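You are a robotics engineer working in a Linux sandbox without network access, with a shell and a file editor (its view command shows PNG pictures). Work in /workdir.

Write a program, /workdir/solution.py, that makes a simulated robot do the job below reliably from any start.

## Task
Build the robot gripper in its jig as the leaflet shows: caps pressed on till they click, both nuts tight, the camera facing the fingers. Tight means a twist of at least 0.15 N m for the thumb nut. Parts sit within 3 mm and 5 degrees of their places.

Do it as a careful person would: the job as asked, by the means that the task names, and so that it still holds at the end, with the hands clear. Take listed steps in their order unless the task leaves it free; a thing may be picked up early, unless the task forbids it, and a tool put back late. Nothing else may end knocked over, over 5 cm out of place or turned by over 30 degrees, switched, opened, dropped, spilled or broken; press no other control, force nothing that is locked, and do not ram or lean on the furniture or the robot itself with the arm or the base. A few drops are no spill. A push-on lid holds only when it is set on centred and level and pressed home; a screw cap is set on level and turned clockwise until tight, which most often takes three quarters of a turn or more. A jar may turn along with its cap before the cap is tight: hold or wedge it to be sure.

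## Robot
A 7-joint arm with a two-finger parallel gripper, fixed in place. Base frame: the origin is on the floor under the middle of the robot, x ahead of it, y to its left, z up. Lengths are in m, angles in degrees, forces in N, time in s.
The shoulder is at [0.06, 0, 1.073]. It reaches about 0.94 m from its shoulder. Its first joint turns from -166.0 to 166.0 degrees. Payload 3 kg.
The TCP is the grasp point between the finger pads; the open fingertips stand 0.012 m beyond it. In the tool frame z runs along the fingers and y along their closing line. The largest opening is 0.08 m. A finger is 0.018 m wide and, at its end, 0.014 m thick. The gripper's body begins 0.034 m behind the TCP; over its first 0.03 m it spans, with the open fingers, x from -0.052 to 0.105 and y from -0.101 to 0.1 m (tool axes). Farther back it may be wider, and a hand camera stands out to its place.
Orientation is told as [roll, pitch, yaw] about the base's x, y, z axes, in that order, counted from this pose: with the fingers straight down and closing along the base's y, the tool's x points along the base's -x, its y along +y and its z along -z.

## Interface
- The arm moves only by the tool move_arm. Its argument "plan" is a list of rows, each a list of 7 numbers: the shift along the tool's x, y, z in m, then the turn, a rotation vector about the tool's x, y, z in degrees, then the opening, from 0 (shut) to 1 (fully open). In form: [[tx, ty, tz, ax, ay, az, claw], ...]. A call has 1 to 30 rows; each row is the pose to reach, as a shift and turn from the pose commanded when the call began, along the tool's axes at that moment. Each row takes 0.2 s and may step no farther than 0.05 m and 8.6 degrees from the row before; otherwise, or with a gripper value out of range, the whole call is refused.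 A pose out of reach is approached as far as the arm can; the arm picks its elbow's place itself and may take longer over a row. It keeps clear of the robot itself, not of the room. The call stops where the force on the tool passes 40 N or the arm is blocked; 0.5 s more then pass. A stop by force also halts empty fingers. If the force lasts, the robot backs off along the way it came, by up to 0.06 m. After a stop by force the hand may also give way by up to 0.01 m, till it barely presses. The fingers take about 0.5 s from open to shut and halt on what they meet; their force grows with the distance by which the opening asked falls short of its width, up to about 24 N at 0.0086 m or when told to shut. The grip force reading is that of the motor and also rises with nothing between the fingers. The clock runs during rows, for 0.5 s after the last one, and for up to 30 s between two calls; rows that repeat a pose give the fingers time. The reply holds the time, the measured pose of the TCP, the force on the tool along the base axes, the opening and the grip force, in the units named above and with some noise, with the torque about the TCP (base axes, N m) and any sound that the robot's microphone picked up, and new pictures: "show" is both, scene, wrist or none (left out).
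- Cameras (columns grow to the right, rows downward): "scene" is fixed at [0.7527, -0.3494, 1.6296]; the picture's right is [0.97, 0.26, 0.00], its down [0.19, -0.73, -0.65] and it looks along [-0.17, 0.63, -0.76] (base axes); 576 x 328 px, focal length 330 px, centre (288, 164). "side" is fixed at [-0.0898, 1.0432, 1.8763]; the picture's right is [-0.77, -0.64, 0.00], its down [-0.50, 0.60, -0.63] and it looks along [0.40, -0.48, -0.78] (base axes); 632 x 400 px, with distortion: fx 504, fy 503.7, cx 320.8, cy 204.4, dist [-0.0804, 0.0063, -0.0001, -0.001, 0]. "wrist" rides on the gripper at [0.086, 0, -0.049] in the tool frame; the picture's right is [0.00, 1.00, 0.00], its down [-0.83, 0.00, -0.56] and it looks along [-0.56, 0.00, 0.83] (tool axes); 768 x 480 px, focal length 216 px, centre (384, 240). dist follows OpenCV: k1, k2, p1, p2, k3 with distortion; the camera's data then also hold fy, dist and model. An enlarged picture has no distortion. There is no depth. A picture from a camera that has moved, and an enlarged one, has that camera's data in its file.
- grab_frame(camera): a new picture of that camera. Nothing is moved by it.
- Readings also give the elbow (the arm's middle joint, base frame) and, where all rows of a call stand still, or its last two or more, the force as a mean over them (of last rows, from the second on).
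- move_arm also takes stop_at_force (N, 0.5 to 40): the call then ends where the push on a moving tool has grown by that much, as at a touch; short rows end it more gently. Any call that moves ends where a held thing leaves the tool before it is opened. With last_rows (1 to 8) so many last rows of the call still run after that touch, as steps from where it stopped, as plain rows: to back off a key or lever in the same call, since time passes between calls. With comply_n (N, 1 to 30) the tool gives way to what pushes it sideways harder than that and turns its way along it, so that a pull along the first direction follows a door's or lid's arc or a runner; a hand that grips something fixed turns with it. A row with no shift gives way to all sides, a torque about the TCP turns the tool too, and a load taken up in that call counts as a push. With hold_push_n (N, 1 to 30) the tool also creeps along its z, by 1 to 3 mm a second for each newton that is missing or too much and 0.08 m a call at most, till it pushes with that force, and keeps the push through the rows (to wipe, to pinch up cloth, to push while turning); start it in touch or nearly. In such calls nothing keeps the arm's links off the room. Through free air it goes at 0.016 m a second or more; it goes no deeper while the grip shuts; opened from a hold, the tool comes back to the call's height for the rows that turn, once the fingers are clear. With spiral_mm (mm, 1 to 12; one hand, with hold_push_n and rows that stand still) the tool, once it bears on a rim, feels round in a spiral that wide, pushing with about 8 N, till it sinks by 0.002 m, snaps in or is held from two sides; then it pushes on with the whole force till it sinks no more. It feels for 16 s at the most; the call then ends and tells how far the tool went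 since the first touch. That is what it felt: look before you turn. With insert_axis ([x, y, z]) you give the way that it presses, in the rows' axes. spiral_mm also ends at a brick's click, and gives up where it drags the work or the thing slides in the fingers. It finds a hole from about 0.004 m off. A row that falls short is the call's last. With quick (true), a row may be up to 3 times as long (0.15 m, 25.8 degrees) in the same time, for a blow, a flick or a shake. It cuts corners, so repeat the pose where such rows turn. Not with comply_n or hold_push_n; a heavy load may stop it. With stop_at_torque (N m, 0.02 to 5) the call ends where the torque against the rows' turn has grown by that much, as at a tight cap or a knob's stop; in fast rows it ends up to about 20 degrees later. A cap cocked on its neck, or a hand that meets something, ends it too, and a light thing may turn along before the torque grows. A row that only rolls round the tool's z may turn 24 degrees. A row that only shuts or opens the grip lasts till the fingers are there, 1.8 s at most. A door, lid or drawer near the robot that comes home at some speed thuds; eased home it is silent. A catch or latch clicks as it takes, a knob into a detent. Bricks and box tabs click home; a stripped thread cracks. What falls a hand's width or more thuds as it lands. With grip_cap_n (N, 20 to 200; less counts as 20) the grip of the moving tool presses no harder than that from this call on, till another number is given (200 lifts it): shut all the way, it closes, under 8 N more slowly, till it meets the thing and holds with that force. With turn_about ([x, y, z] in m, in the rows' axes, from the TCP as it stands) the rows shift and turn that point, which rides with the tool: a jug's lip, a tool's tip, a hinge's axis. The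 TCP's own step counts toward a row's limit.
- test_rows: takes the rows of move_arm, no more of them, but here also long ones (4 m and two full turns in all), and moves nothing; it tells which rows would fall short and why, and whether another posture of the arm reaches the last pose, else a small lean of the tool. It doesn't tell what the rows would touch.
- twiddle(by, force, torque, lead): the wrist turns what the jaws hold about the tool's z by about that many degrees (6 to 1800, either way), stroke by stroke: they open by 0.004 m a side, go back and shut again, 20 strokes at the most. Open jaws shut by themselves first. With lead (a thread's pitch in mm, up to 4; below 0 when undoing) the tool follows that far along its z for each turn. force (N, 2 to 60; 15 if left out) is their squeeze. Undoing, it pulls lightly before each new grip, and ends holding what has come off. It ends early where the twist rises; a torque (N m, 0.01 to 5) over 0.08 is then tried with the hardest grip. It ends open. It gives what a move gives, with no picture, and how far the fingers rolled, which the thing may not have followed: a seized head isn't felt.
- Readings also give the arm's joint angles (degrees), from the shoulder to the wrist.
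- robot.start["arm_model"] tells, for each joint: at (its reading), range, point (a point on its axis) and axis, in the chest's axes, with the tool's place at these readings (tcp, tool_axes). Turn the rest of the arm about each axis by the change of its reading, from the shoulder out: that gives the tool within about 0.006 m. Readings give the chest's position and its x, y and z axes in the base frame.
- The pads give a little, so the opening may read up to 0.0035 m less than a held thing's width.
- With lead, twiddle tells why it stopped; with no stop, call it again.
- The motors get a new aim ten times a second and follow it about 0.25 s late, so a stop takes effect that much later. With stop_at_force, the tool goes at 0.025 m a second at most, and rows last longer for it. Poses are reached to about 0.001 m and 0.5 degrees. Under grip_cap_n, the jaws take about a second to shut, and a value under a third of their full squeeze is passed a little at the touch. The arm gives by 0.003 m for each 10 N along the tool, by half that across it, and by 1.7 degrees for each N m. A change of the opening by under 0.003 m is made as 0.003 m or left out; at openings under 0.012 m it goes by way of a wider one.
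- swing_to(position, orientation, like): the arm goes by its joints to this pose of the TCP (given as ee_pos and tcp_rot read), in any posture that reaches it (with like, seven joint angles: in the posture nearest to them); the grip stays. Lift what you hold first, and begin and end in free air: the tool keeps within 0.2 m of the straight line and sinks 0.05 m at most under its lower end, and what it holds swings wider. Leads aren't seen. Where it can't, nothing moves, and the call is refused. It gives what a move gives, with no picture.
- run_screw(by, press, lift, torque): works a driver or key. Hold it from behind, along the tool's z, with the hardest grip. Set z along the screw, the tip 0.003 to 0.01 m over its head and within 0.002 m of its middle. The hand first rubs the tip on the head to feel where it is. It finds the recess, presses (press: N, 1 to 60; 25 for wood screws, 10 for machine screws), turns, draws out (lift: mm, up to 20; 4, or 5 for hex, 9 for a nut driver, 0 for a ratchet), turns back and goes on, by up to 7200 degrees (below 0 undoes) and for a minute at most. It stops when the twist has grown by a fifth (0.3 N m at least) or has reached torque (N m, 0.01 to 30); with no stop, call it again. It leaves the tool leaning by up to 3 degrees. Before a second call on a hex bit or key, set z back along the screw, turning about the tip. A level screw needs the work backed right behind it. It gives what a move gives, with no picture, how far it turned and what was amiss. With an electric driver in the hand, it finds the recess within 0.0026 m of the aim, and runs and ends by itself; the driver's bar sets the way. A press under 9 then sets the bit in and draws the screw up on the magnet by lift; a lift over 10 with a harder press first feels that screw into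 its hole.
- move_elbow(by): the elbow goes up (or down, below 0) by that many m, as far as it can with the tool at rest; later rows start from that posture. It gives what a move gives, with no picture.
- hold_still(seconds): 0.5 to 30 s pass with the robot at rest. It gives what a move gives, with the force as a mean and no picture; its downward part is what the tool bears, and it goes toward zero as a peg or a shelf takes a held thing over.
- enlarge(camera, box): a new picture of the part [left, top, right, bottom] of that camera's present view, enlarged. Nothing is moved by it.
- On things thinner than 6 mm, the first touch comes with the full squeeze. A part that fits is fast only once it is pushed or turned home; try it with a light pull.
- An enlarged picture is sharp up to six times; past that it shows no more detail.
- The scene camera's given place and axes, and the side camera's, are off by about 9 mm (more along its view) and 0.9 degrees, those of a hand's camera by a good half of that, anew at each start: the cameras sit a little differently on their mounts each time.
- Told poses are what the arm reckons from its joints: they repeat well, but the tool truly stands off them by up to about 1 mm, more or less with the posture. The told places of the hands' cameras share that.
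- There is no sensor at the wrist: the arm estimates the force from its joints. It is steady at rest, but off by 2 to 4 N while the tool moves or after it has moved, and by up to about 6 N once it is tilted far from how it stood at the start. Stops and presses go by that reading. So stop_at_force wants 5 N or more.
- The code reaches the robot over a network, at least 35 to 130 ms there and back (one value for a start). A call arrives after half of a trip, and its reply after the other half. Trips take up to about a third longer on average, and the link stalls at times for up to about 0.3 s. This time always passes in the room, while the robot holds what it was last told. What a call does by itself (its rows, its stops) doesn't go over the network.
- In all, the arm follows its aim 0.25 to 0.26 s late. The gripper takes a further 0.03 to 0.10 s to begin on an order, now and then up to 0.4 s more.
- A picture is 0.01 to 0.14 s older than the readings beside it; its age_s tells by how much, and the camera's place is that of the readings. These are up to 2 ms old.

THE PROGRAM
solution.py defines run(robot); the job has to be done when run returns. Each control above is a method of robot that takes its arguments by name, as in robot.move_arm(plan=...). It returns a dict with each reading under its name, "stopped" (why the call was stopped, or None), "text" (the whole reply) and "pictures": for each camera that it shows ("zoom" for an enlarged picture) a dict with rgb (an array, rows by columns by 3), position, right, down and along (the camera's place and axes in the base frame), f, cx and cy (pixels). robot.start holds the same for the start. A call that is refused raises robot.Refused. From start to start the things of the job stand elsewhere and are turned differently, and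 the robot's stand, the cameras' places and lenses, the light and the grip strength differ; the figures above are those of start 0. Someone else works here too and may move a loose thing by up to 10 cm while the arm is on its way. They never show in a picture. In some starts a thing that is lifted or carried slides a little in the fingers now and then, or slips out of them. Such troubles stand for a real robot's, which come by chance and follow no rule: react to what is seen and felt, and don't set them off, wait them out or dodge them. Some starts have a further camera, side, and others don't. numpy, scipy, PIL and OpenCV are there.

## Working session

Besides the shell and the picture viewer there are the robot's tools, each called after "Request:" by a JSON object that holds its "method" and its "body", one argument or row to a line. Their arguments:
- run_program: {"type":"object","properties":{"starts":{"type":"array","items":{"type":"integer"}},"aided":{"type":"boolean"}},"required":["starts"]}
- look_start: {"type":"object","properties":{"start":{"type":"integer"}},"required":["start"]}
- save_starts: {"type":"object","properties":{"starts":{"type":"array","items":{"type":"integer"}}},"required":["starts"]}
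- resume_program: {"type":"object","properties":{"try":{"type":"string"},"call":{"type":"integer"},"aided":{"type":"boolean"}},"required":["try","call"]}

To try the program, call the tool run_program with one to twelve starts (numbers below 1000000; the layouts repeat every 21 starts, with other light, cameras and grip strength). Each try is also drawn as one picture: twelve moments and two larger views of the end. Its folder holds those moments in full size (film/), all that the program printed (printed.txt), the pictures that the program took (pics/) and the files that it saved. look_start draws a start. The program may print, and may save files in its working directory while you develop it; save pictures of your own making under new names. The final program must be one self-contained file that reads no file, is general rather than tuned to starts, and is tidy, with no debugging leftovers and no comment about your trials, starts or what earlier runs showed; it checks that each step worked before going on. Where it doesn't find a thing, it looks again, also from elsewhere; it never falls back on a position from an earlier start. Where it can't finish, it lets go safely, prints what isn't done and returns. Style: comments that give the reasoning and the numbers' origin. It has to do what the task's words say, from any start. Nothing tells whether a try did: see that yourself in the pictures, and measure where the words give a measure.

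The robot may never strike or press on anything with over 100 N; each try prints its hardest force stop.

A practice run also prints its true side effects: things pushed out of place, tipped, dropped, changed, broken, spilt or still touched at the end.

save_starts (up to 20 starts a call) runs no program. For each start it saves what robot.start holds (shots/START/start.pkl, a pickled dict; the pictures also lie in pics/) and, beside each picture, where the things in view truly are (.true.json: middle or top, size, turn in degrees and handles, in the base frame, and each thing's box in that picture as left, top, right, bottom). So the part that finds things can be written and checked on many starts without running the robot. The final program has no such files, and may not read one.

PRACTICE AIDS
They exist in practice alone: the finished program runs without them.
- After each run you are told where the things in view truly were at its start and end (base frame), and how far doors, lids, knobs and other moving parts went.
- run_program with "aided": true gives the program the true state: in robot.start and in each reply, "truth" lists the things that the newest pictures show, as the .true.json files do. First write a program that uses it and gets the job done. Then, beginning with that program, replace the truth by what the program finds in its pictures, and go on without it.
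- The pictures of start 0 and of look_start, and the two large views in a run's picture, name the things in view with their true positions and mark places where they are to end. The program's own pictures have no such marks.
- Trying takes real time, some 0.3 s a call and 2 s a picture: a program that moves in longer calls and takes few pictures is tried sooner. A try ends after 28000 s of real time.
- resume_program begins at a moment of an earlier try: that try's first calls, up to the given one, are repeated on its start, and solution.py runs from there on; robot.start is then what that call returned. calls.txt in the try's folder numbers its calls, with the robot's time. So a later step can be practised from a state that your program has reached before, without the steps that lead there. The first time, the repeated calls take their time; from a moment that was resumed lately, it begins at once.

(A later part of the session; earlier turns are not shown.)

```bash
cd /workdir && cat src/65_grasp.py src/57_kinds.py; ls runs/030_start14 | head -30
```

```text
# A grasp: the hold, the tool's pose in the part's axes, the way back from there, its cost, the opening that it comes
# with and, if it suits the part's seat, the turn of the part in that seat.
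Grasp = collections.namedtuple("Grasp", "hold tool back cost opening turn", defaults=(0, None))


@functools.lru_cache(maxsize=64)
def grasps(kind, up=(0.0, 0.0, 1.0), pitches=(0, 8, 15, -15, 30, -30, 45)):
    """All ways of putting the tool on the holds of a part in whose axes `up` points up.

    The hand can set a part down with up to 45 degrees of pitch, so for a fallen part it leans toward the part's top.
    """
    out = []
    for hold in kind.holds:
        depths = [(hold.depth, 0)] if up[2] > 0.98 else [(hold.depth + 2.5, 0), (hold.depth, 0.5), (hold.depth / 2, 2)]
        for closing in hold.closings:
            lean = math.degrees(math.asin(min(abs(np.dot(closing, up)), 1)))
            if lean > 25:
                continue
            axes, side = pose(*hold.middle), np.cross(closing, up) / np.linalg.norm(np.cross(closing, up))
            axes[:3, :3] = np.transpose([side, closing, np.cross(side, closing)])
            for pitch, (depth, shy), aside in itertools.product(pitches, depths, {0, -hold.leeway, hold.leeway}):
                # A pitched fingertip meets the part with its low corner, so that corner goes toward the middle.
                corner = math.copysign(8.8, pitch)
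                tool = axes @ tool_pose(corner * (1 - abs(pitch) / 45) + aside, 0, -depth, 0, pitch) @ pose(corner, 0, -TIP)
                cost = hold.cost + shy + abs(pitch) / 8 + 0.7 * abs(aside) + lean / 5
                out.append(Grasp(hold, tool, axes[:3, 2], cost + max(tilt_of(tool @ DOWN) - 47, 0) / 3))
    return out


# The gap between each finger and the part, the room kept round the fingers, and the cost of having no more.
ROOMS = ((5.0, 5.0, 0.0), (4.0, 2.5, 0.6), (3.0, 1.5, 1.4), (2.2, 0.9, 3.0))


def roomiest(relief, T, width, slide=0.0, own=None):
    """(cost, opening, rise) of the roomiest way to stand at T with open jaws, raised by `slide` at most; or None.

    own: the shape of the part between the jaws and the tool's pose in its axes, if that has to be missed too.
    """
    if not in_reach(T):
        return None
    options = []
    for gap, margin, cost in ROOMS:
        points = hand_points(width + 2.4, width + 2 * gap, margin)
        rise = max(relief.rise(T, points), 0.0)
        if rise <= slide and not (own and own[0].contains(apply(own[1], points[points[:, 2] > -40]), 0.3).any()):
            options.append((cost + 0.5 * rise + abs(unpack(T)[5] - 30) / 150, width + 2 * gap, rise))
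            if rise == 0:
                break
    return min(options, default=None)


def suited_grasps(relief, step):
    """The upright grasps that leave the hand room at a step's seat."""
    out, rooms, seat = [], {}, relief.jig @ step.seat
    for grasp in grasps(step.kind, pitches=(0,)):
        options = []
        for yaw in range(0, 360, step.kind.period or 10):
            T = seat @ pose(yaw=yaw) @ grasp.tool
            key = grasp.hold, tuple(np.rint(T[:2].ravel() * 20))
            if key not in rooms:
                rooms[key] = roomiest(relief, T, grasp.hold.width, step.slide)
            if rooms[key]:
                options.append((rooms[key][0], yaw))
        if options:
            out.append(grasp._replace(cost=grasp.cost + min(options)[0], turn=pose(yaw=min(options)[1])))
    return out


def best_grasp(relief, kind, T, options, doubt=0.0):
    """The best of these grasps for a part at pose T, with its opening and whole cost; None if none has room.

    doubt: a random cost of up to so much on each, so that a grasp that has failed isn't chosen again and again.
    """
    best = None
    for cost, grasp in sorted(((grasp.cost + doubt * CHANCE.random(), grasp) for grasp in options), key=lambda o: o[0]):
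        if best and cost >= best.cost:
            break
        room = roomiest(relief, T @ grasp.tool, grasp.hold.width, own=(kind.shape, grasp.tool))
        if room and (not best or cost + room[0] < best.cost):
            best = grasp._replace(opening=room[1], cost=cost + room[0])
    return best


def resting_place(jig, things, kind, tool, width, here, suited):
    """(pose, opening, drop) for setting down a part, held at `tool` in its axes, so that it is better to take anew.

    It is stood upright if the hand can turn it so far (at the table's edge, where the camera can hang below the
    top), else as nearly so as may be; a part that is upside down gets there by way of its side.
    """
    relief, crowd, lean = Relief(jig, things), Relief(jig, things, 45), lean_of(tool @ DOWN)
    angle = float(np.linalg.norm(lean))
    spots = apply(jig, level(np.mgrid[-510:511:30, -170:191:20].reshape(2, -1).T, 0))
    spots = spots[np.abs(np.linalg.norm(spots[:, :2] - SHOULDER[:2], axis=1) - 590) < 160]
    distances = np.linalg.norm(spots[:, :2] - here[:2], axis=1)
    for tumble in (0, 70, 80, 90, angle) if angle > 40 else (0,):
        if abs(angle - tumble) > 56:
            continue
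        stance = twist([0, 0, 0, *(-lean * tumble / max(angle, 1))])
        heights = apply(stance, kind.shape.corners)[:, 2]
        stance = shifted(stance, *-apply(stance, kind.middle)[:2], -heights.min())
        room = max(15, np.ptp(heights)) if tumble else 15                # to fall over in
        again = grasps(kind, tuple(stance[2, :3].round(3))) if tumble else sorted(suited, key=lambda g: g.cost)[:80]
        free, best, ideal = Relief(jig, things, room), None, min((grasp.cost for grasp in again), default=0)
        for k, yaw in itertools.product(np.argsort(distances), range(0, 360, 20)):
            if best and distances[k] / 100 > best[0] - ideal - 0.8:
                break
            T = pose(*spots[k], yaw) @ stance
            edge = apply(inv(jig) @ T, kind.shape.corners)[:, 1].min() - BENCH[0, 1]
            if edge < room or free.rise(T, kind.body[::3]) > 0.5:
                continue
            down = roomiest(relief, T @ tool, width, 6 if kind.middle[2] < 20 else 1)    # tall parts bear no drop
            grasp = down and best_grasp(relief, kind, T, again)
            if grasp:
                cost = down[0] + grasp.cost + distances[k] / 100 + max(60 - edge, 0) / 30
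                cost += 2.5 * (crowd.rise(T, kind.body[::3]) > 0.5)      # it might be in another part's way
                if not best or cost < best[0]:
                    best = cost, T, *down[1:]
        if best:
            return best[1:]
    return None


def drag_plan(jig, things, kind, T):
    """(tool pose, shift) for drawing a part, with the shut fingertips on its top, to where it can be grasped; or None.

    The pads hold better on a part than the part does on the table, so it follows them wherever they press on it.
    """
    relief, wide, own = Relief(jig, things), Relief(jig, things, 3), Relief(jig, [(kind.shape, T)])
    middle, hand, spots, tools, plans = apply(T, kind.middle), hand_points(0, 0, 0.0), [], [], []
    grid = level(np.mgrid[-70:71:2, -70:71:2].reshape(2, -1).T + middle[:2], jig[2, 3])
    tops = own.depths(np.eye(4), grid[:, None] + level(ring(0, 0, 2.5, 6), 0))
    costs = np.linalg.norm((grid - middle)[:, :2], axis=1) / 14 - tops[:, 0] / 20        # central and high is best
    for k in sorted(np.flatnonzero((tops.min(1) > 3) & (np.ptp(tops, axis=1) < 1)), key=costs.item):
        if all(np.linalg.norm(grid[k] - spot) > 13 for spot in spots):
            spots.append(grid[k])
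            for yaw, pitch in itertools.product(range(0, 360, 15), (0, 15, 30, 45)):
                tool = tool_pose(*(grid[k] + (0, 0, tops[k, 0])), yaw, pitch) @ pose(5.8 * bool(pitch), 0, -TIP)
                if in_reach(tool) and own.rise(tool, hand) < 4 and wide.rise(tool, hand) < -1.5:
                    tools.append((costs[k] + pitch / 15, tool))
    tools.sort(key=lambda rated: rated[0])
    options = grasps(kind, tuple(T[2, :3].round(2)))
    for length in (40, 70, 100, 140):
        for shift in ring(0, 0, length, 16):
            stages, end = np.linspace(0, shift, length // 10 + 1)[1:], shifted(T, *shift)
            if (apply(inv(jig) @ end, kind.shape.corners)[:, 1].min() < BENCH[0, 1] + 30
                    or any(wide.rise(shifted(T, *stage), kind.body) > 1.5 for stage in stages)):
                continue
            cost, tool = next(((cost, tool) for cost, tool in tools if in_reach(shifted(tool, *shift))
                               and all(wide.rise(shifted(tool, *stage), hand) < -1.5 for stage in stages)), (0, None))
            grasp = tool is not None and best_grasp(relief, kind, end, options)
            if grasp:
                plans.append((cost + grasp.cost + length / 30, tool, shift))
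        if plans and min(plan[0] for plan in plans) < 7:
            break
    return min(plans, key=lambda plan: plan[0])[1:] if plans else None


# ---------------------------------------------------------------- the parts and the leaflet's steps

# A hold: its middle in the part's axes, how far the fingertips go past that, the ways along which the jaws can
# close, the width between them, how much worse it is than the part's best hold, and how far aside the jaws may be.
Hold = collections.namedtuple("Hold", "middle depth closings width cost leeway", defaults=(0, 3))


def across(*angles):
    return tuple((*heading(angle + flip), 0.0) for angle in angles for flip in (0, 180))


ALONG_X, ALONG_Y, ALONG_Z, ANY_WAY = across(0), across(90), ((0, 0, 1), (0, 0, -1)), across(*range(0, 180, 10))


class Kind:
    """A sort of part: its shape, the colour to find it by, the turn after which it is the same, and its holds.

    twins: turns after which it looks nearly the same, and which only a close picture tells apart.
    """

    def __init__(self, name, shape, colour, period, holds, twins=()):
        self.name, self.shape, self.colour, self.period, self.twins = name, shape, colour, period, twins
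        self.holds = [Hold(*hold) for hold in holds]
        plan = paint((300, 300), lambda points: points[:, :2] + 150, (0, 0, 1e4), shape, np.eye(4))
        rows, columns = np.nonzero((np.array(["", *shape.colours]) == colour)[plan])
        height = np.mean([c[2] for c, shade in zip(shape.centres, shape.colours) if shade == colour])
        self.middle = np.array([columns.mean() - 150, rows.mean() - 150, height])     # of what has that colour
        self.area, self.radius = len(rows), np.linalg.norm(shape.corners - self.middle, axis=1).max()
        lattice = np.mgrid[-90:90:6, -90:110:6, 1:60:6].reshape(3, -1).T
        self.body = np.r_[shape.corners, shape.points[::6], lattice[shape.contains(lattice)]]


def link_kind(name, colour, tooth_angles=()):
    holds = [((0, 0, 15), 3.8, ANY_WAY, 14), ((36, 0, 5), 3.2, ALONG_Y, 14, 1), ((36, 0, 4.9), 6, ALONG_Z, 9.75, 3)]
    if not tooth_angles:
        holds.append(((LINK / 2, 0, 5), 3.2, ALONG_X, LINK + 14, 4))
    return Kind(name, link_shape(colour, tooth_angles), colour, 360, holds)


def finger_kind(colour, side):
    root, middle, tip = (5 * side, 21, 5), (14.6 * side, 50, 5), (21.5 * side, SLOT[1], 10)
    holds = [(root, 3.2, across(-13.2 * side), 16), (middle, 3.2, across(-22.5 * side), 16, 0.5),
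             (tip, 4, ALONG_X, 15.8, 3), ((*tip[:2], 14), 2.6, ALONG_Y, 34, 3), (middle, 6, ALONG_Z, 10, 3)]
    return Kind(colour + " finger", finger_shape(colour, side), colour, 360, holds)


# The cheapest holds are those that leave the fingers room at the seat; the others serve for parts that have fallen.
FRAME = Kind("frame", frame_shape(), "black", 360,       # across two pins near its middle, or by its block
             [((0, 0, 32), 8, ALONG_X, 41), ((0, -55, 23), 6, ALONG_X, 31.2, 4),
              ((14, 17, 32), 8, across(103.2), 40, 3), ((-14, 17, 32), 8, across(76.8), 40, 3)])
SERVO = Kind("servo", servo_shape(), "black", 360,       # a stud stands beside its seat, so the first hold is offset
             [((0, -9.5, 34), 3.5, ALONG_X, 39.6, 1, 0), ((0, 0, 34), 3.5, ALONG_X, 39.6),
              ((0, 0, 30), 8, ALONG_Y, 19.7), ((0, 0, 27.75), 5.5, ALONG_X, 51.6, 1)], [180])
PINION = Kind("pinion", pinion_shape(), "yellow", 90,
              [((0, 0, 14.5), 3.3, ANY_WAY, 16), ((0, 0, 4.3), 2.6, ANY_WAY, 27.2, 3)], [30, 60])
ORANGE_LINK = link_kind("orange gear link", "orange", range(50, 311, 20))
BLUE_LINK = link_kind("blue gear link", "blue", range(40, 321, 20))
GUIDE = link_kind("guide link", "green")
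ORANGE_FINGER, BLUE_FINGER = finger_kind("orange", -1), finger_kind("blue", 1)
CAP = Kind("cap", cap_shape(), "black", 0, [((0, 0, 6), 3.8, ANY_WAY, 16)])
PAD = Kind("pad", pad_shape(), "red", 360,
           [((-5.6, 0, 15), 3.5, ALONG_X, 16.2), ((-10, 0, 15), 3.5, ALONG_Y, 31.4, 1),
            ((-5.6, 0, 11), 7, ALONG_X, 16.2, 2), ((-10, 0, 11), 4, ALONG_Y, 31.4, 3), ((0, 0, 13), 3, ALONG_Y, 18, 3)])
COVER = Kind("cover", cover_shape(), "black", 360,
             [((0, 17, 13), 4.8, ALONG_X, 25.6), ((0, 17, 13), 4.8, ALONG_Y, 17.7, 0.5)])
NUT = Kind("nut", nut_shape(), "yellow", 0, [((0, 0, 8.3), 3.8, ANY_WAY, 21.6)])
CAMERA = Kind("camera", camera_shape(), "teal", 360,
              [((0, 0, 24), 7, ALONG_X, 29.9), ((0, 2.9, 24), 7, ALONG_Y, 23.8, 1.5)], [180])


class Step:
    """A part and its seat in the jig's axes.

    entry: how far above its seat it may first touch something. hosts: two of its points, each with the step whose
    part carries it (None: the jig). slide: how far above its seat it may be let go, being guided by then.
    catch: how far above its seat it stops until it is pressed or screwed down.
    """

    def __init__(self, name, kind, seat, entry, hosts, slide=0.0, catch=0.0):
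        self.name, self.kind, self.seat, self.entry = name, kind, seat, entry
        self.hosts, self.slide, self.catch = hosts, slide, catch


def on(host):
    return [((0, 0, 0), host), ((20, 0, 0), host)]


def leaflet():
    """The steps in the leaflet's order. Its last step has the nuts and the camera: the nuts need the room first."""
    frame = Step("frame", FRAME, pose(z=31.4), 9.4, on(None), 3)
    servo = Step("servo", SERVO, frame.seat @ pose(8, -30, -18.2), 26.5, on(frame), 8)
    pinion = Step("pinion", PINION, servo.seat @ pose(10, 0, 40.3), 9.8, on(servo), 2)
    gears, guides, fingers, caps, pads = [], [], [], [], []
    for side, word, gear_kind, kind in ((1, "right", ORANGE_LINK, ORANGE_FINGER), (-1, "left", BLUE_LINK, BLUE_FINGER)):
        gear, guide = (Step(f"{word} {name} link", link, pose(side * x, y, 52.8, 90 - side * (90 - LINK_ANGLE)), 27.6,
                            [((0, 0, 0), frame), ((LINK, 0, 0), None)], 3)
                       for name, link, (x, y) in (("gear", gear_kind, GEAR_PIVOT), ("guide", GUIDE, GUIDE_PIVOT)))
        finger = Step(f"{word} finger", kind, pose(*apply(gear.seat, (LINK, 0, 9.75))), 17.3,
                      [((0, 0, 0), gear), ((-8 * side, 34, 0), guide)], 3)
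        gears, guides, fingers = gears + [gear], guides + [guide], fingers + [finger]
        caps += [Step(f"cap of the {link.name}", CAP, link.seat @ pose(LINK, 0, 20), 7, on(link), catch=1.7)
                 for link in (gear, guide)]
        pads += [Step(f"{word} pad", PAD, finger.seat @ pose(-side * SLOT[0], SLOT[1], 3.2, 90 - 90 * side), 13.9,
                      on(finger), 5)]
    cover = Step("cover", COVER, frame.seat @ pose(z=42), 17, on(frame), 2)
    nuts = [Step(f"{word} nut", NUT, cover.seat @ pose(side * STUD[0], STUD[1], 5.9), 11.1, on(frame), catch=5.4)
            for side, word in ((1, "right"), (-1, "left"))]
    camera = Step("camera", CAMERA, cover.seat @ pose(0, 17, 8), 11.9, on(cover))
    return [frame, servo, pinion, *gears, *guides, *fingers, *caps, *pads, cover, *nuts, camera]


STEPS = leaflet()


calls.txt
film
film.png
log.txt
o035_refit.jpg
o038_refit.jpg
o042_look_at_held.jpg
o042_measure.jpg
o049_check.jpg
o049_measure.jpg
o051_refit.jpg
o054_refit.jpg
o059_look_at_held.jpg
o062_look_at_held.jpg
o067_refit.jpg
o070_refit.jpg
o075_look_at_held.jpg
o075_measure.jpg
o082_check.jpg
o082_measure.jpg
o085_refit.jpg
o088_refit.jpg
o093_look_at_held.jpg
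o093_measure.jpg
o100_check.jpg
o100_measure.jpg
o103_refit.jpg
o106_refit.jpg
o110_look_at_held.jpg
o110_measure.jpg
```

```bash
cd /workdir && cat src/85_build.py src/70_bench.py
```

```text
# ---------------------------------------------------------------- building the gripper

def sits(kind, T, seat):
    """Is a part at pose T in its seat? The limits stay inside the task's 3 mm and 5 degrees."""
    off = inv(seat) @ T
    if np.linalg.norm(apply(off, kind.middle) - kind.middle) > 2.5:
        return False
    if not kind.period:                      # a pin or stud keeps it straight; a picture tells its tilt only roughly
        return tilt_of(off) < 10
    return tilt_of(off) < 4.5 and abs(wrap(yaw_of(off), kind.period)) < 4.5


class Builder(Hand):
    """Fetches each part in the leaflet's order, sets it in its seat and checks it."""

    def build(self):
        bench = self.bench
        bench.set_up()
        bench.find_fixtures()
        for picture in bench.survey():
            bench.review(picture)
        for step in STEPS:
            self.do(step)

    def do(self, step):
        bench, self.doubt = self.bench, 0.0
        for attempt in range(16):
            part = (attempt < 6 and self.shut_in()) or self.next_part(step)
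            try:
                if not self.pick(part):
                    self.doubt += 1.0
                elif part.kind is not step.kind or self.grasp.turn is None or not self.insert(step):
                    self.put_down()
                elif self.check(step):
                    bench.built.append(step)
                    bench.forget(*(other for other in bench.loose if other.kind not in bench.needed()))
                    return
            except Lost:
                self.recover()
        raise GiveUp(f"the {step.name} couldn't be fitted")

    def shut_in(self):
        """A part that is to be moved now, since the growing gripper would leave no room to take it in its turn."""
        bench = self.bench
        for part in bench.loose:
            if part.score > SURE and np.linalg.norm(middle_of(part) - bench.jig[:3, 3]) < 280:
                before = STEPS[:max(k for k, step in enumerate(STEPS) if step.kind is part.kind)]
                now, then = (self.choose(part, bench.things(least=np.inf, steps=steps)) for steps in (None, before))
                if not then or now and then.cost > max(now.cost + 2, 7) + self.doubt:
                    first = self.first_for(part)
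                    if first:
                        return first
        return None

    def next_part(self, step):
        """The nearest part for a step that can be got at, or else a part that lies in the way of one."""
        bench, seat = self.bench, (self.bench.jig @ step.seat)[:3, 3]
        for last in (False, True):
            parts = sorted((part for part in bench.loose if part.kind is step.kind),
                           key=lambda part: (part.score < SURE, np.linalg.norm(middle_of(part) - seat)))
            first = next(filter(self.choose, parts), None) or next(filter(None, map(self.first_for, parts)), None)
            if first:
                return first
            bench.forget(*parts)
            if last or not bench.search(step.kind):
                raise GiveUp(f"no {step.kind.name} " + ("can be got hold of" if parts else "was found"))

    def insert(self, step):
        """True once the held part is in its seat and let go; False if it is still held and has to be taken anew."""
        arm, bench, kind, grasp = self.arm, self.bench, self.kind, self.grasp
        planned, relief = bench.jig @ step.seat @ grasp.turn, Relief(bench.jig, bench.things())
        for attempt in range(4):
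            picture = self.carry(shifted(planned, z=step.entry + 18)) and self.look_at_held(
                apply(planned, kind.shape.corners), around(apply(planned, grasp.hold.middle), 25))
            room = roomiest(relief, planned @ inv(self.held), grasp.hold.width, step.slide + 1)
            if not picture or not room or tilt_of(planned @ inv(self.held) @ DOWN) > (7 if step.catch else 12):
                return False
            seen = bench.measure(picture, [(kind.shape, arm.T @ self.held)])
            seat = seat_among(step, seen) @ grasp.turn
            if self.lower(step, seat, max(room[2], step.catch), attempt > 0):
                break
            arm.feel(shifted(seat, z=step.entry + 6) @ inv(self.held), 3, 15)
            self.still_held()
        else:
            return False
        if kind is CAP:
            self.press(seat, room[1])
        elif kind is NUT:
            self.tighten(seat, room[1])
        else:
            if kind is PAD:
                self.centre(seen[None] @ step.seat)
            self.let_go(room[1])
        arm.go(shifted(arm.T, z=apply(seat, grasp.hold.middle)[2] + 58 - arm.T[2, 3]), 10)
        return True

    def lower(self, step, seat, gap, feel_round):
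        """Lowers the held part to `gap` mm over its seat. False if it stands on something higher up."""
        arm, home = self.arm, seat @ inv(self.held)
        for height, stride, force in ((step.entry + 9, 2, TOUCH), (step.entry + 2.5, 2, TOUCH), (gap - 1, 1.2, 8)):
            arm.feel(shifted(home, z=height), stride, force)
            self.still_held()
        if feel_round and arm.T[2, 3] - home[2, 3] > gap + 2.5:
            arm.follow([arm.T] * 3, hold_push_n=8, spiral_mm=3)
            self.still_held()
        return arm.T[2, 3] - home[2, 3] < gap + 2.5

    def centre(self, place):
        """Draws a finger, which has some 3 degrees of play on its pins, to its place by the pad that is now in it."""
        off = place[:3, 3] - (self.arm.T @ self.held)[:3, 3]
        if np.linalg.norm(off[:2]) > 1.2:
            self.arm.feel(shifted(self.arm.T, *off[:2]), 1, 8)

    def upright_over(self, seat, height):
        """The tool's pose on a seat's axis with the fingertips so high over it, turned as it is now."""
        return tool_pose(*seat[:2, 3], seat[2, 3] + height + TIP, yaw_of(self.arm.T @ DOWN))

    def press(self, seat, opening):
        """Presses a cap on till it clicks, which takes about 20 N; if it doesn't, again with the shut fingertips."""
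        arm = self.arm
        arm.sounds.clear()
        arm.feel(shifted(arm.T, z=-10), 0.7, 26)
        self.let_go(opening)
        for force in (28, 34):
            if any(word in sound for sound in arm.sounds for word in ("snap", "click")):
                break
            arm.grip(0)
            arm.feel(self.upright_over(seat, 0), 0.8, force)
            arm.go(self.upright_over(seat, 20), 4)

    def tighten(self, seat, opening):
        """Screws a nut down its six turns of 0.8 mm, until it has twice stood a twist well over the 0.15 N m asked."""
        arm, hold = self.arm, self.grasp.hold
        arm.grip(opening)
        arm.feel(self.upright_over(seat, hold.middle[2] - hold.depth + 5), 1, TOUCH)
        arm.grip(0)
        arm.feel(shifted(arm.T, z=-1.5), 1, TOUCH)
        wound, stood = arm.last_joint, 0
        for _ in range(8):                   # a call makes about three turns
            arm.read(self.arm.robot.twiddle(by=1800, force=60, torque=0.25, lead=0.8))
            stood = stood + 1 if "torque asked for" in arm.stopped else 0
            if stood == 2:
                break
        self.kind, arm.opening = None, arm.width
        clear = shifted(arm.T, z=25)
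        arm.follow([shifted(arm.T, z=z) for z in range(5, 26, 5)]
                   + [clear @ pose(yaw=yaw) for yaw in np.linspace(0, wound - arm.last_joint, 16)])      # unwinds
        if stood < 2:
            raise GiveUp("a nut can't be made tight")

    def check(self, step):
        """Looks whether a part sits in its seat. If it doesn't, it is noted where it lies, as a loose part."""
        arm, bench, kind = self.arm, self.bench, step.kind
        nominal = bench.jig @ step.seat
        picture = arm.look(np.r_[apply(nominal, kind.shape.corners), around(apply(nominal, kind.middle), 40)])
        seat = seat_among(step, bench.measure(picture, [(kind.shape, nominal)]))
        view, middle = inv(picture.camera), apply(seat, kind.middle)
        sights = [(picture, kind.shape, lambda x: view @ about(middle, twist(x)) @ seat, picture.blockers(bench.things()))]
        fit = max((Fit(sights, [1, 1, 4, 2, 2, 3 * bool(kind.period)], start=[0, 0, z, 0, 0, 0]) for z in range(0, 13, 3)),
                  key=lambda fit: fit.count)
        T = about(middle, twist(fit.x)) @ seat
        if fit.support > FOUND and sits(kind, T, seat):
            return True
        part = bench.inspect(kind, middle, [seat, T])
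        if part and sits(kind, part.T, seat):
            bench.forget(part)
            return True
        if not part and fit.support > 0.45 and sits(kind, T, seat):      # faint, but where it was felt to go home
            return True
        if not part:
            bench.search(kind, middle)
        return False

    def withdraw(self):
        """Leaves the bench with empty jaws, well above the work."""
        arm = self.arm
        if self.kind:
            try:
                self.put_down()
            except (GiveUp, Lost):
                arm.feel(shifted(arm.T, z=TABLE - arm.T[2, 3]), 4, TOUCH)
                arm.grip(arm.width + 8)
        arm.go(shifted(arm.T, z=max(TABLE + 320 - arm.T[2, 3], 0)), 15)


def run(robot):
    builder = Builder(robot)
    try:
        builder.build()
    except (GiveUp, robot.Refused) as reason:
        print("Stopped:", reason)
    builder.withdraw()
    left = [step.name for step in STEPS if step not in builder.bench.built]
    print("Not done: " + ", ".join(left) if left else "The gripper is built.")
# ---------------------------------------------------------------- knowing the bench

TABLE = 735.0                                # a first guess; the calibration measures it
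SURE = 0.55                                  # a sighting that scores less may be a shadow or another part
FOUND = 0.62                                 # a close fit has a support of 0.7 or more if right, about 0.4 if wrong
Loose = collections.namedtuple("Loose", "score kind T")      # a part seen from close by scores 1


class GiveUp(Exception):
    """The job can't be taken any further."""


def overlap(a, b):
    """Do two sightings claim the same piece of the table?"""
    plans = [cv2.convexHull(apply(part.T, part.kind.shape.corners)[:, :2].astype(np.float32)) for part in (a, b)]
    return cv2.intersectConvexConvex(*plans)[0] > 0.25 * min(cv2.contourArea(plan) for plan in plans)


def around(point, radius):
    return level(rect(-radius, radius, -radius, radius), 0) + point


def overhead(place, yaw, pitch=8.0, lean=0.0):
    """A tool pose at this place and yaw, or as near as the arm's reach allows; it may lean outward by up to `lean`."""
    out = azimuth(place)
    T = tool_pose(*place, out + np.clip(wrap(yaw - out - 45) + 45, -90, 180), pitch)
    turn = np.clip(overreach(T) / 3, 0, lean) * heading(out - 90)        # each degree gains about 3 mm
    return drawn_in(about(place, twist([0, 0, 0, *turn, 0])) @ T)


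def middle_of(part):
    return apply(part.T, part.kind.middle)


class Bench:
    """What stands where, and the looking that keeps this up to date."""

    def __init__(self, arm):
        self.arm, self.jig, self.fixtures, self.loose, self.built = arm, None, [], [], []

    def things(self, without=None, least=0.0, steps=None):
        """(shape, pose) of everything known, with the gripper built as far as it is, or as far as `steps`."""
        return ([(JIG, self.jig)] + self.fixtures
                + [(step.kind.shape, self.jig @ step.seat) for step in (self.built if steps is None else steps)]
                + [(part.kind.shape, part.T) for part in self.loose if part is not without and part.score >= least])

    def needed(self):
        return list(dict.fromkeys(step.kind for step in STEPS if step not in self.built))

    def stands(self, part):
        return tilt_of(part.T) < 3 and abs(part.T[2, 3] - self.jig[2, 3]) < 2.5

    def forget(self, *parts):
        self.loose = [other for other in self.loose if not any(other is part for part in parts)]

    def place(self, kind, T):
        """Notes a part whose pose is known for sure, in place of whatever was guessed to be there."""
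        part = Loose(1.0, kind, T)
        self.forget(*(other for other in self.loose if overlap(other, part) and (other.kind is kind or other.score < 1)))
        self.loose.append(part)
        return part

    def travel(self, T, opening=None, load=None):
        """Takes the tool over everything known to T, or to as low above it as is safe. False if it was stopped.

        load: points of the held part in the tool's axes. On the move the arm strays by up to half a row's length,
        so it leaves close quarters slowly, and its further rows are no longer than its clearance.
        """
        arm, relief = self.arm, Relief(self.jig, self.things(), 8)
        widths = round(arm.width), round(arm.width if opening is None else opening)
        points = hand_points(min(widths), max(widths), 0.0)
        points = points if load is None else np.r_[points, load]
        start, end = (shifted(U, z=max(relief.rise(U, points) + 12, 0)) for U in (arm.T, T))
        if load is not None:
            via = relief.route(start[:3, 3], end[:3, 3], min(np.linalg.norm(load[:, :2], axis=1).max(), 50))
            return arm.follow(between(arm.T, start, 6) + way(relief, start, end, points, 17, via))
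        if start[2, 3] > arm.T[2, 3] + 5 and not arm.follow(between(arm.T, start, 6)):
            return False
        arm.opening = arm.opening if opening is None else opening
        return arm.follow(way(relief, start, end, points, 40))

    def set_up(self):
        """Finds the jig, and uses it to find out how the hand's camera really sits."""
        arm = self.arm
        arm.go(shifted(arm.T, z=max(0.0, TABLE + 300 - arm.T[2, 3])))
        scene = told_pose(arm.robot.start["pictures"]["scene"])      # that camera looks at the place of work
        aim = scene[:3, 3] + scene[:3, 2] * (TABLE - scene[2, 3]) / scene[2, 2]
        radius, close = np.clip(np.linalg.norm(aim[:2] - SHOULDER[:2]) - 20, 400, 700), None
        for turn in (0, -20, 20, -45, 45, -80, 80):
            way_out = azimuth(aim) + turn
            arm.go(tool_pose(*(SHOULDER[:2] + radius * heading(way_out)), TABLE + 300, way_out, 8))
            if close is None:
                arm.grip(30)
                close = arm.look(apply(arm.T, box(-12, 12, -32, 32, -10, 14)))
                arm.mount = find_jaws(close, arm.mount)
                arm.grip(80)
            jig = find_jig(arm.look(), TABLE)
            if jig is not None and self.calibrate(pose(*jig[:2, 3], TABLE, yaw_of(jig)), close):
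                return
        raise GiveUp("the jig wasn't found")

    def calibrate(self, jig, close):
        arm, views, middle = self.arm, [], apply(jig, (0, 20, 135))
        for yaw in azimuth(middle) + np.array([-80, 5, 90, 170]):
            arm.go(tool_pose(*(middle[:2] + 10 * heading(yaw)), middle[2], yaw))
            views.append(arm.look(apply(jig, JIG.corners)))
        arm.go(shifted(arm.T, z=165))
        mount, jig, support = calibrate(arm.mount, jig, views, close)
        if support > 0.6:
            arm.mount, self.jig = mount, jig
        return self.jig is not None

    def find_fixtures(self):
        """The leaflet, the poster, the spool and the stand: the hand must miss them, and their colours mislead."""
        arm, pictures, missing = self.arm, [], list(FIXTURES)
        for stands in ((200, -200), (380, 0, -380)):
            for x in stands:
                arm.go(overhead(apply(self.jig, (x, 0, 330)), yaw_of(self.jig) + 90, -25))
                pictures.append(arm.look())
            for fixture in list(missing):
                shape, near, swing = fixture
                T = find_fixture(pictures, shape, self.jig @ pose(*near), swing)
                if T is not None:
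                    self.fixtures.append((shape, T))
                    missing.remove(fixture)
            if not missing:
                break

    def survey(self, turn=0.0, spot=None):
        """Pictures from above: one of what is round a spot, or else eight of the whole bench."""
        if spot is not None:
            foot = np.r_[spot[:2], self.jig[2, 3]]
            self.travel(overhead(foot + (0, 0, 240), azimuth(foot) + 30 + turn), 80)
            yield self.arm.look(around(foot, 170))
            return
        for x in (-420, -140, 140, 420):
            self.travel(overhead(apply(self.jig, (x, 35, 340)), yaw_of(self.jig) + 90 + turn), 80)
            for near, far in ((-205, 70), (-10, 265)):
                yield self.arm.look(apply(self.jig, level(rect(x - 190, x + 190, near, far), 0)))

    def review(self, picture):
        """Brings the list of the parts that stand on the table up to date with what a picture shows."""
        def in_view(part):
            points = apply(inv(picture.camera) @ part.T, part.kind.shape.points[::8])
            hidden = [shape.hides(inv(T)[:3, 3], apply(inv(T), points), 0)
                      for shape, T in picture.blockers(self.things(part))]
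            return picture.inside(picture.pixels(points), 4).all() and np.any(hidden, axis=0).mean() < 0.2

        def rated(score, kind, T):           # a part that is still where it was keeps its better score
            there = [part.score for part in due if part.kind is kind and np.abs(part.T - T).max() < 4
                     and abs(wrap(yaw_of(part.T) - yaw_of(T), kind.period or 1)) < 8]
            return Loose(max([score] + there) if score > 0.25 else score, kind, T)

        due = [part for part in self.loose if self.stands(part) and in_view(part)]
        self.forget(*due)
        for least in (SURE, 0.3):            # the sure ones first: they may hide others, or be taken for them
            found = [rated(*found) for found in find_parts(picture, self.jig, self.things(), self.needed())]
            for part in sorted(found, key=lambda part: -part.score):
                if part.score > least and not any(overlap(part, other) for other in self.loose):
                    self.loose.append(part)

    def refit(self, part, picture, guesses):
        """A loose part as its edges in a close picture place it; None, and it is forgotten, if they don't."""
        self.forget(part)
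        kind, view, fits = part.kind, inv(picture.camera), []
        blockers = picture.blockers(self.things())
        spread = [2, 2, 0.6, 0, 0, 4 * bool(kind.period)] if self.stands(part) else [2, 2, 0.7, 1.5, 1.5, 3]
        for T in guesses:
            middle = apply(T, kind.middle)
            fit = Fit([(picture, kind.shape, lambda x: view @ about(middle, twist(x)) @ T, blockers)], spread,
                      (3, 2, 1.2, 0.7, 0.45))
            fits.append((fit.share, fit.support, about(middle, twist(fit.x)) @ T))
        _, support, T = max(fits, key=lambda fit: fit[0])
        return self.place(kind, T) if support > FOUND else None

    def confirm(self, part):
        """A loose part as it lies now, seen from close by: someone may have moved it. None if it isn't found."""
        kind, middle = part.kind, middle_of(part)
        picture = self.arm.look(np.r_[around(middle, 50), apply(part.T, kind.shape.corners)])
        self.review(picture)
        rivals = [other for other in self.loose if overlap(other, part) and (other.kind is kind or other.score < SURE)]
        self.forget(*rivals)
        guesses = [part.T] + [other.T for other in rivals if other.kind is kind and other is not part]
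        if self.stands(part):
            guesses += [T @ pose(yaw=yaw) for T in guesses for yaw in kind.twins]
        found = self.refit(part, picture, guesses)
        if not found:                        # what the picture made of it may be a part that has been knocked over
            self.forget(*(other for other in self.loose if other.kind is kind and other.score < SURE))
        return found

    def inspect(self, kind, point, guesses=(), least=SURE):
        """A part that lies any way up near this point, from three close pictures; None if there is none."""
        pictures = []
        for turn in (-65, 45, 155):
            self.travel(overhead(point + (0, 0, 85), azimuth(point) + turn, 0, 20), 80)
            pictures.append(self.arm.look(around(point, kind.radius + 25)))
        support, T = find_pose(pictures, Relief(self.jig, self.things(least=least)), self.things(least=least),
                               kind, point, guesses)
        return self.place(kind, T) if support > FOUND else None

    def search(self, kind, spot=None):
        """Finds a part that has fallen or been moved by the patches of its colour that nothing known accounts for.

        It looks round a spot, or else over the whole bench; the last time also at what was taken for other parts.
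        """
        for turn, least in ((0, SURE), (75, SURE), (-75, 1.0)):
            known, leads, tried = self.things(least=least), [], []
            relief = Relief(self.jig, known)
            for picture in self.survey(turn, spot):
                colours = Colours(picture, self.jig, known)
                for blob in colours.blobs(kind.colour):
                    ray = np.array([colours.on_level(blob.mean(0), colours.table + z) for z in range(108, 0, -4)])
                    point = ray[np.argmax(relief.depths(np.eye(4), ray) > -10)]
                    odd = abs(math.log(len(blob) / colours.scale ** 2 / kind.area))
                    if odd < 2:
                        leads.append((odd + (0 if spot is None else np.linalg.norm((point - spot)[:2]) / 150), point))
            for _, point in sorted(leads, key=lambda lead: lead[0]):
                if len(tried) < 3 and all(np.linalg.norm(point - other) > 25 for other in tried):
                    tried.append(point)
                    part = self.inspect(kind, point, least=least)
                    if part:
                        return part
        return None

    def measure(self, picture, others):
        """The poses of the jig (None) and the built parts as the arm must reckon them from where it now stands.

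        The arm errs by up to 1 mm with its posture, and each part has some 0.5 mm of play in its seat.
        """
        view, focus = inv(picture.camera), apply(self.jig, (0, 0, 50))
        things = {None: (JIG, self.jig), **{step: (step.kind.shape, self.jig @ step.seat) for step in self.built}}

        def placed(step, x):
            T = about(focus, twist(x[:6])) @ things[step][1]
            k = 6 + 3 * self.built.index(step) if step else 0
            return T @ pose(x[k], x[k + 1], 0, x[k + 2]) if step else T

        sights = [(picture, things[step][0], lambda x, step=step: view @ placed(step, x),
                   picture.blockers([thing for key, thing in things.items() if key is not step] + others))
                  for step in things]
        play = [value for step in self.built for value in (0.7, 0.7, 1.5 * bool(step.kind.period))]
        fit = Fit(sights, [0.8, 0.8, 0.6, 0.1, 0.1, 0.2] + play, (3.5, 2.5, 1.8, 1.2, 0.7, 0.45))
        return {step: placed(step, fit.x) for step in things}


def seat_among(step, seen):
    """A step's seat, given where its hosts were seen."""
    ends = [apply(seen[host] @ (inv(host.seat) if host else np.eye(4)) @ step.seat, point) for point, host in step.hosts]
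    nominal = seen[None] @ step.seat
    (x, y, _), (dx, dy, _) = apply(inv(nominal), ends[0]), nominal[:3, :3].T @ (ends[1] - ends[0])
    due = step.hosts[1][0]
    return nominal @ pose(x, y, 0, math.degrees(math.atan2(dy, dx) - math.atan2(due[1], due[0])))
```

```bash
cd /workdir && ls runs/030_start14 | grep -v '^[ops][0-9]' ; ls runs/030_start14 | grep -E '^o(35[0-9]|36[0-3]|40)'; grep -n "def nut_shape" -A12 src/20_shapes.py; grep -n "JIG" -B1 -A14 src/20_shapes.py | head -80; tail -30 runs/030_start14/printed.txt
```

```text
calls.txt
film
film.png
log.txt
pics
printed.txt
solution.py
o362_find_pose.jpg
o407_find_pose.jpg
115:def nut_shape():
116-    """Shiny brass: the top looks yellow from anywhere, the sides may be almost black."""
117-    wheel = np.r_[rod(0, 0, 10.8, 3.9, 12.7), rod(0, 0, 10.1, 3.2, 13.5)]
118-    return Shape([("brass", wheel), ("brass", rod(0, 0, 6.3, 0, 3.2)), ("yellow", rod(0, 0, 9.9, 13.1, 13.3))],
119-                 bore(0, 0, 2.7, 0, 13.5))
120-
121-
122-def holder_shape():
123-    """A small stand that is screwed to the table and takes no part in the job."""
124-    solids = [box(-34.9, 34.9, -19.85, 19.85, 0, 7.55), box(-13.95, 13.95, -10.9, 10.9, 7.55, 21.7)]
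125-    return Shape([("grey", points) for points in solids], [level(rect(-6.6, 6.6, -4.6, 4.6), 21.7)])
126-
127-
9-PLATE = rect(-83.9, 83.9, -101, 148.8)       # the jig's base
10:JIG_PINS = ((-40.0, -50.0), (42.0, -50.0))
11-SLOT = (23.1, 83.5)                          # the middle of a finger's T-slot, from its first hole
12-
13-
14-def mirrored(points, side):
15-    return np.asarray(points, float) * (side, 1, 1)
16-
17-
18-def jig_shape():
19-    solids = [("plate", prism(PLATE, 0, 8.3)), ("grey", box(-15.9, 15.9, 22, 42, 8.3, 31.4))]
20:    for side, (x, y) in zip((-1, 1), JIG_PINS):
21-        solids += [("grey", box(x - 7.85, x + 7.85, -57.7, 3.7, 8.3, 31.4)),
22-                   ("steel", pin(x, y, 3, 31.4, 40.8, 2.2, 1.1)),
23-                   ("grey", mirrored(box(27.25, 38.75, 116.4, 133.7, 8.3, 63), side))]
24-        for pivot in (GEAR_PIVOT, GUIDE_PIVOT):
25-            cradle = [box(-5.8, 5.8, -12.2, 12.2, 8.3, 52.8)]
26-            cradle += [np.r_[box(-5.2, 5.2, 7.75 * s, 12.2 * s, 52.8, 58.1),
27-                             level(rect(-5.2, 5.2, 8.6 * s, 11.3 * s), 59.3)] for s in (-1, 1)]
28-            T = pose(*pivot, 0, LINK_ANGLE) @ pose(53.05)
29-            solids += [("grey", mirrored(apply(T, points), side)) for points in cradle]
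30-    return Shape(solids)
31-
32-
33-def plate_outline(back):
34-    return rounded([(-50.95, back), (50.95, back), (50.95, 2), (21, 44.9), (-21, 44.9), (-50.95, 2)], 5.35)
--
44-        solids += [("steel", rod(side * x, y, 4.95, 8, 42)), ("steel", pin(side * x, y, 2.45, 42, 59, 1.4, 1))]
45:    holes = [level(ring(x, y, 3.4, 8, 22.5), 8) for x, y in JIG_PINS]
46-    return Shape(solids, holes + [level(rect(-12.4, 28.4, -40.4, -19.6), 8)])
47-
48-
49-def servo_shape():
50-    case = np.r_[level(rect(-18.8, 18.8, -8.85, 8.85), 0), box(-19.8, 19.8, -9.85, 9.85, 1.5, 37.75)]
51-    shaft = np.r_[box(7, 13, -3, 3, 39.3, 48.5), level(rect(8, 12, -2, 2), 50.1)]
52-    return Shape([("black", case), ("black", box(-25.8, 25.8, -8.8, 8.8, 26.5, 29)),
53-                  ("black", rod(10, 0, 6.85, 37.75, 39.3)), ("yellow", shaft)])
54-
55-
56-def teeth(colour, angles, root, pitch, height):
57-    """Teeth of module 2 that reach 1.8 mm past the pitch circle."""
58-    flank = np.array([(root - 1, 1.8), (pitch, 1.2), (pitch + 1.8, 0.48)])
59-    return [(colour, apply(pose(yaw=a), prism(np.r_[flank, flank * (1, -1)], 0, height))) for a in angles]
Stopped: no nut can be got hold of
Not done: left nut, camera
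built 17 calls 408 real 1563 s cpu 61
```

View /workdir/runs/030_start14/o362_find_pose.jpg

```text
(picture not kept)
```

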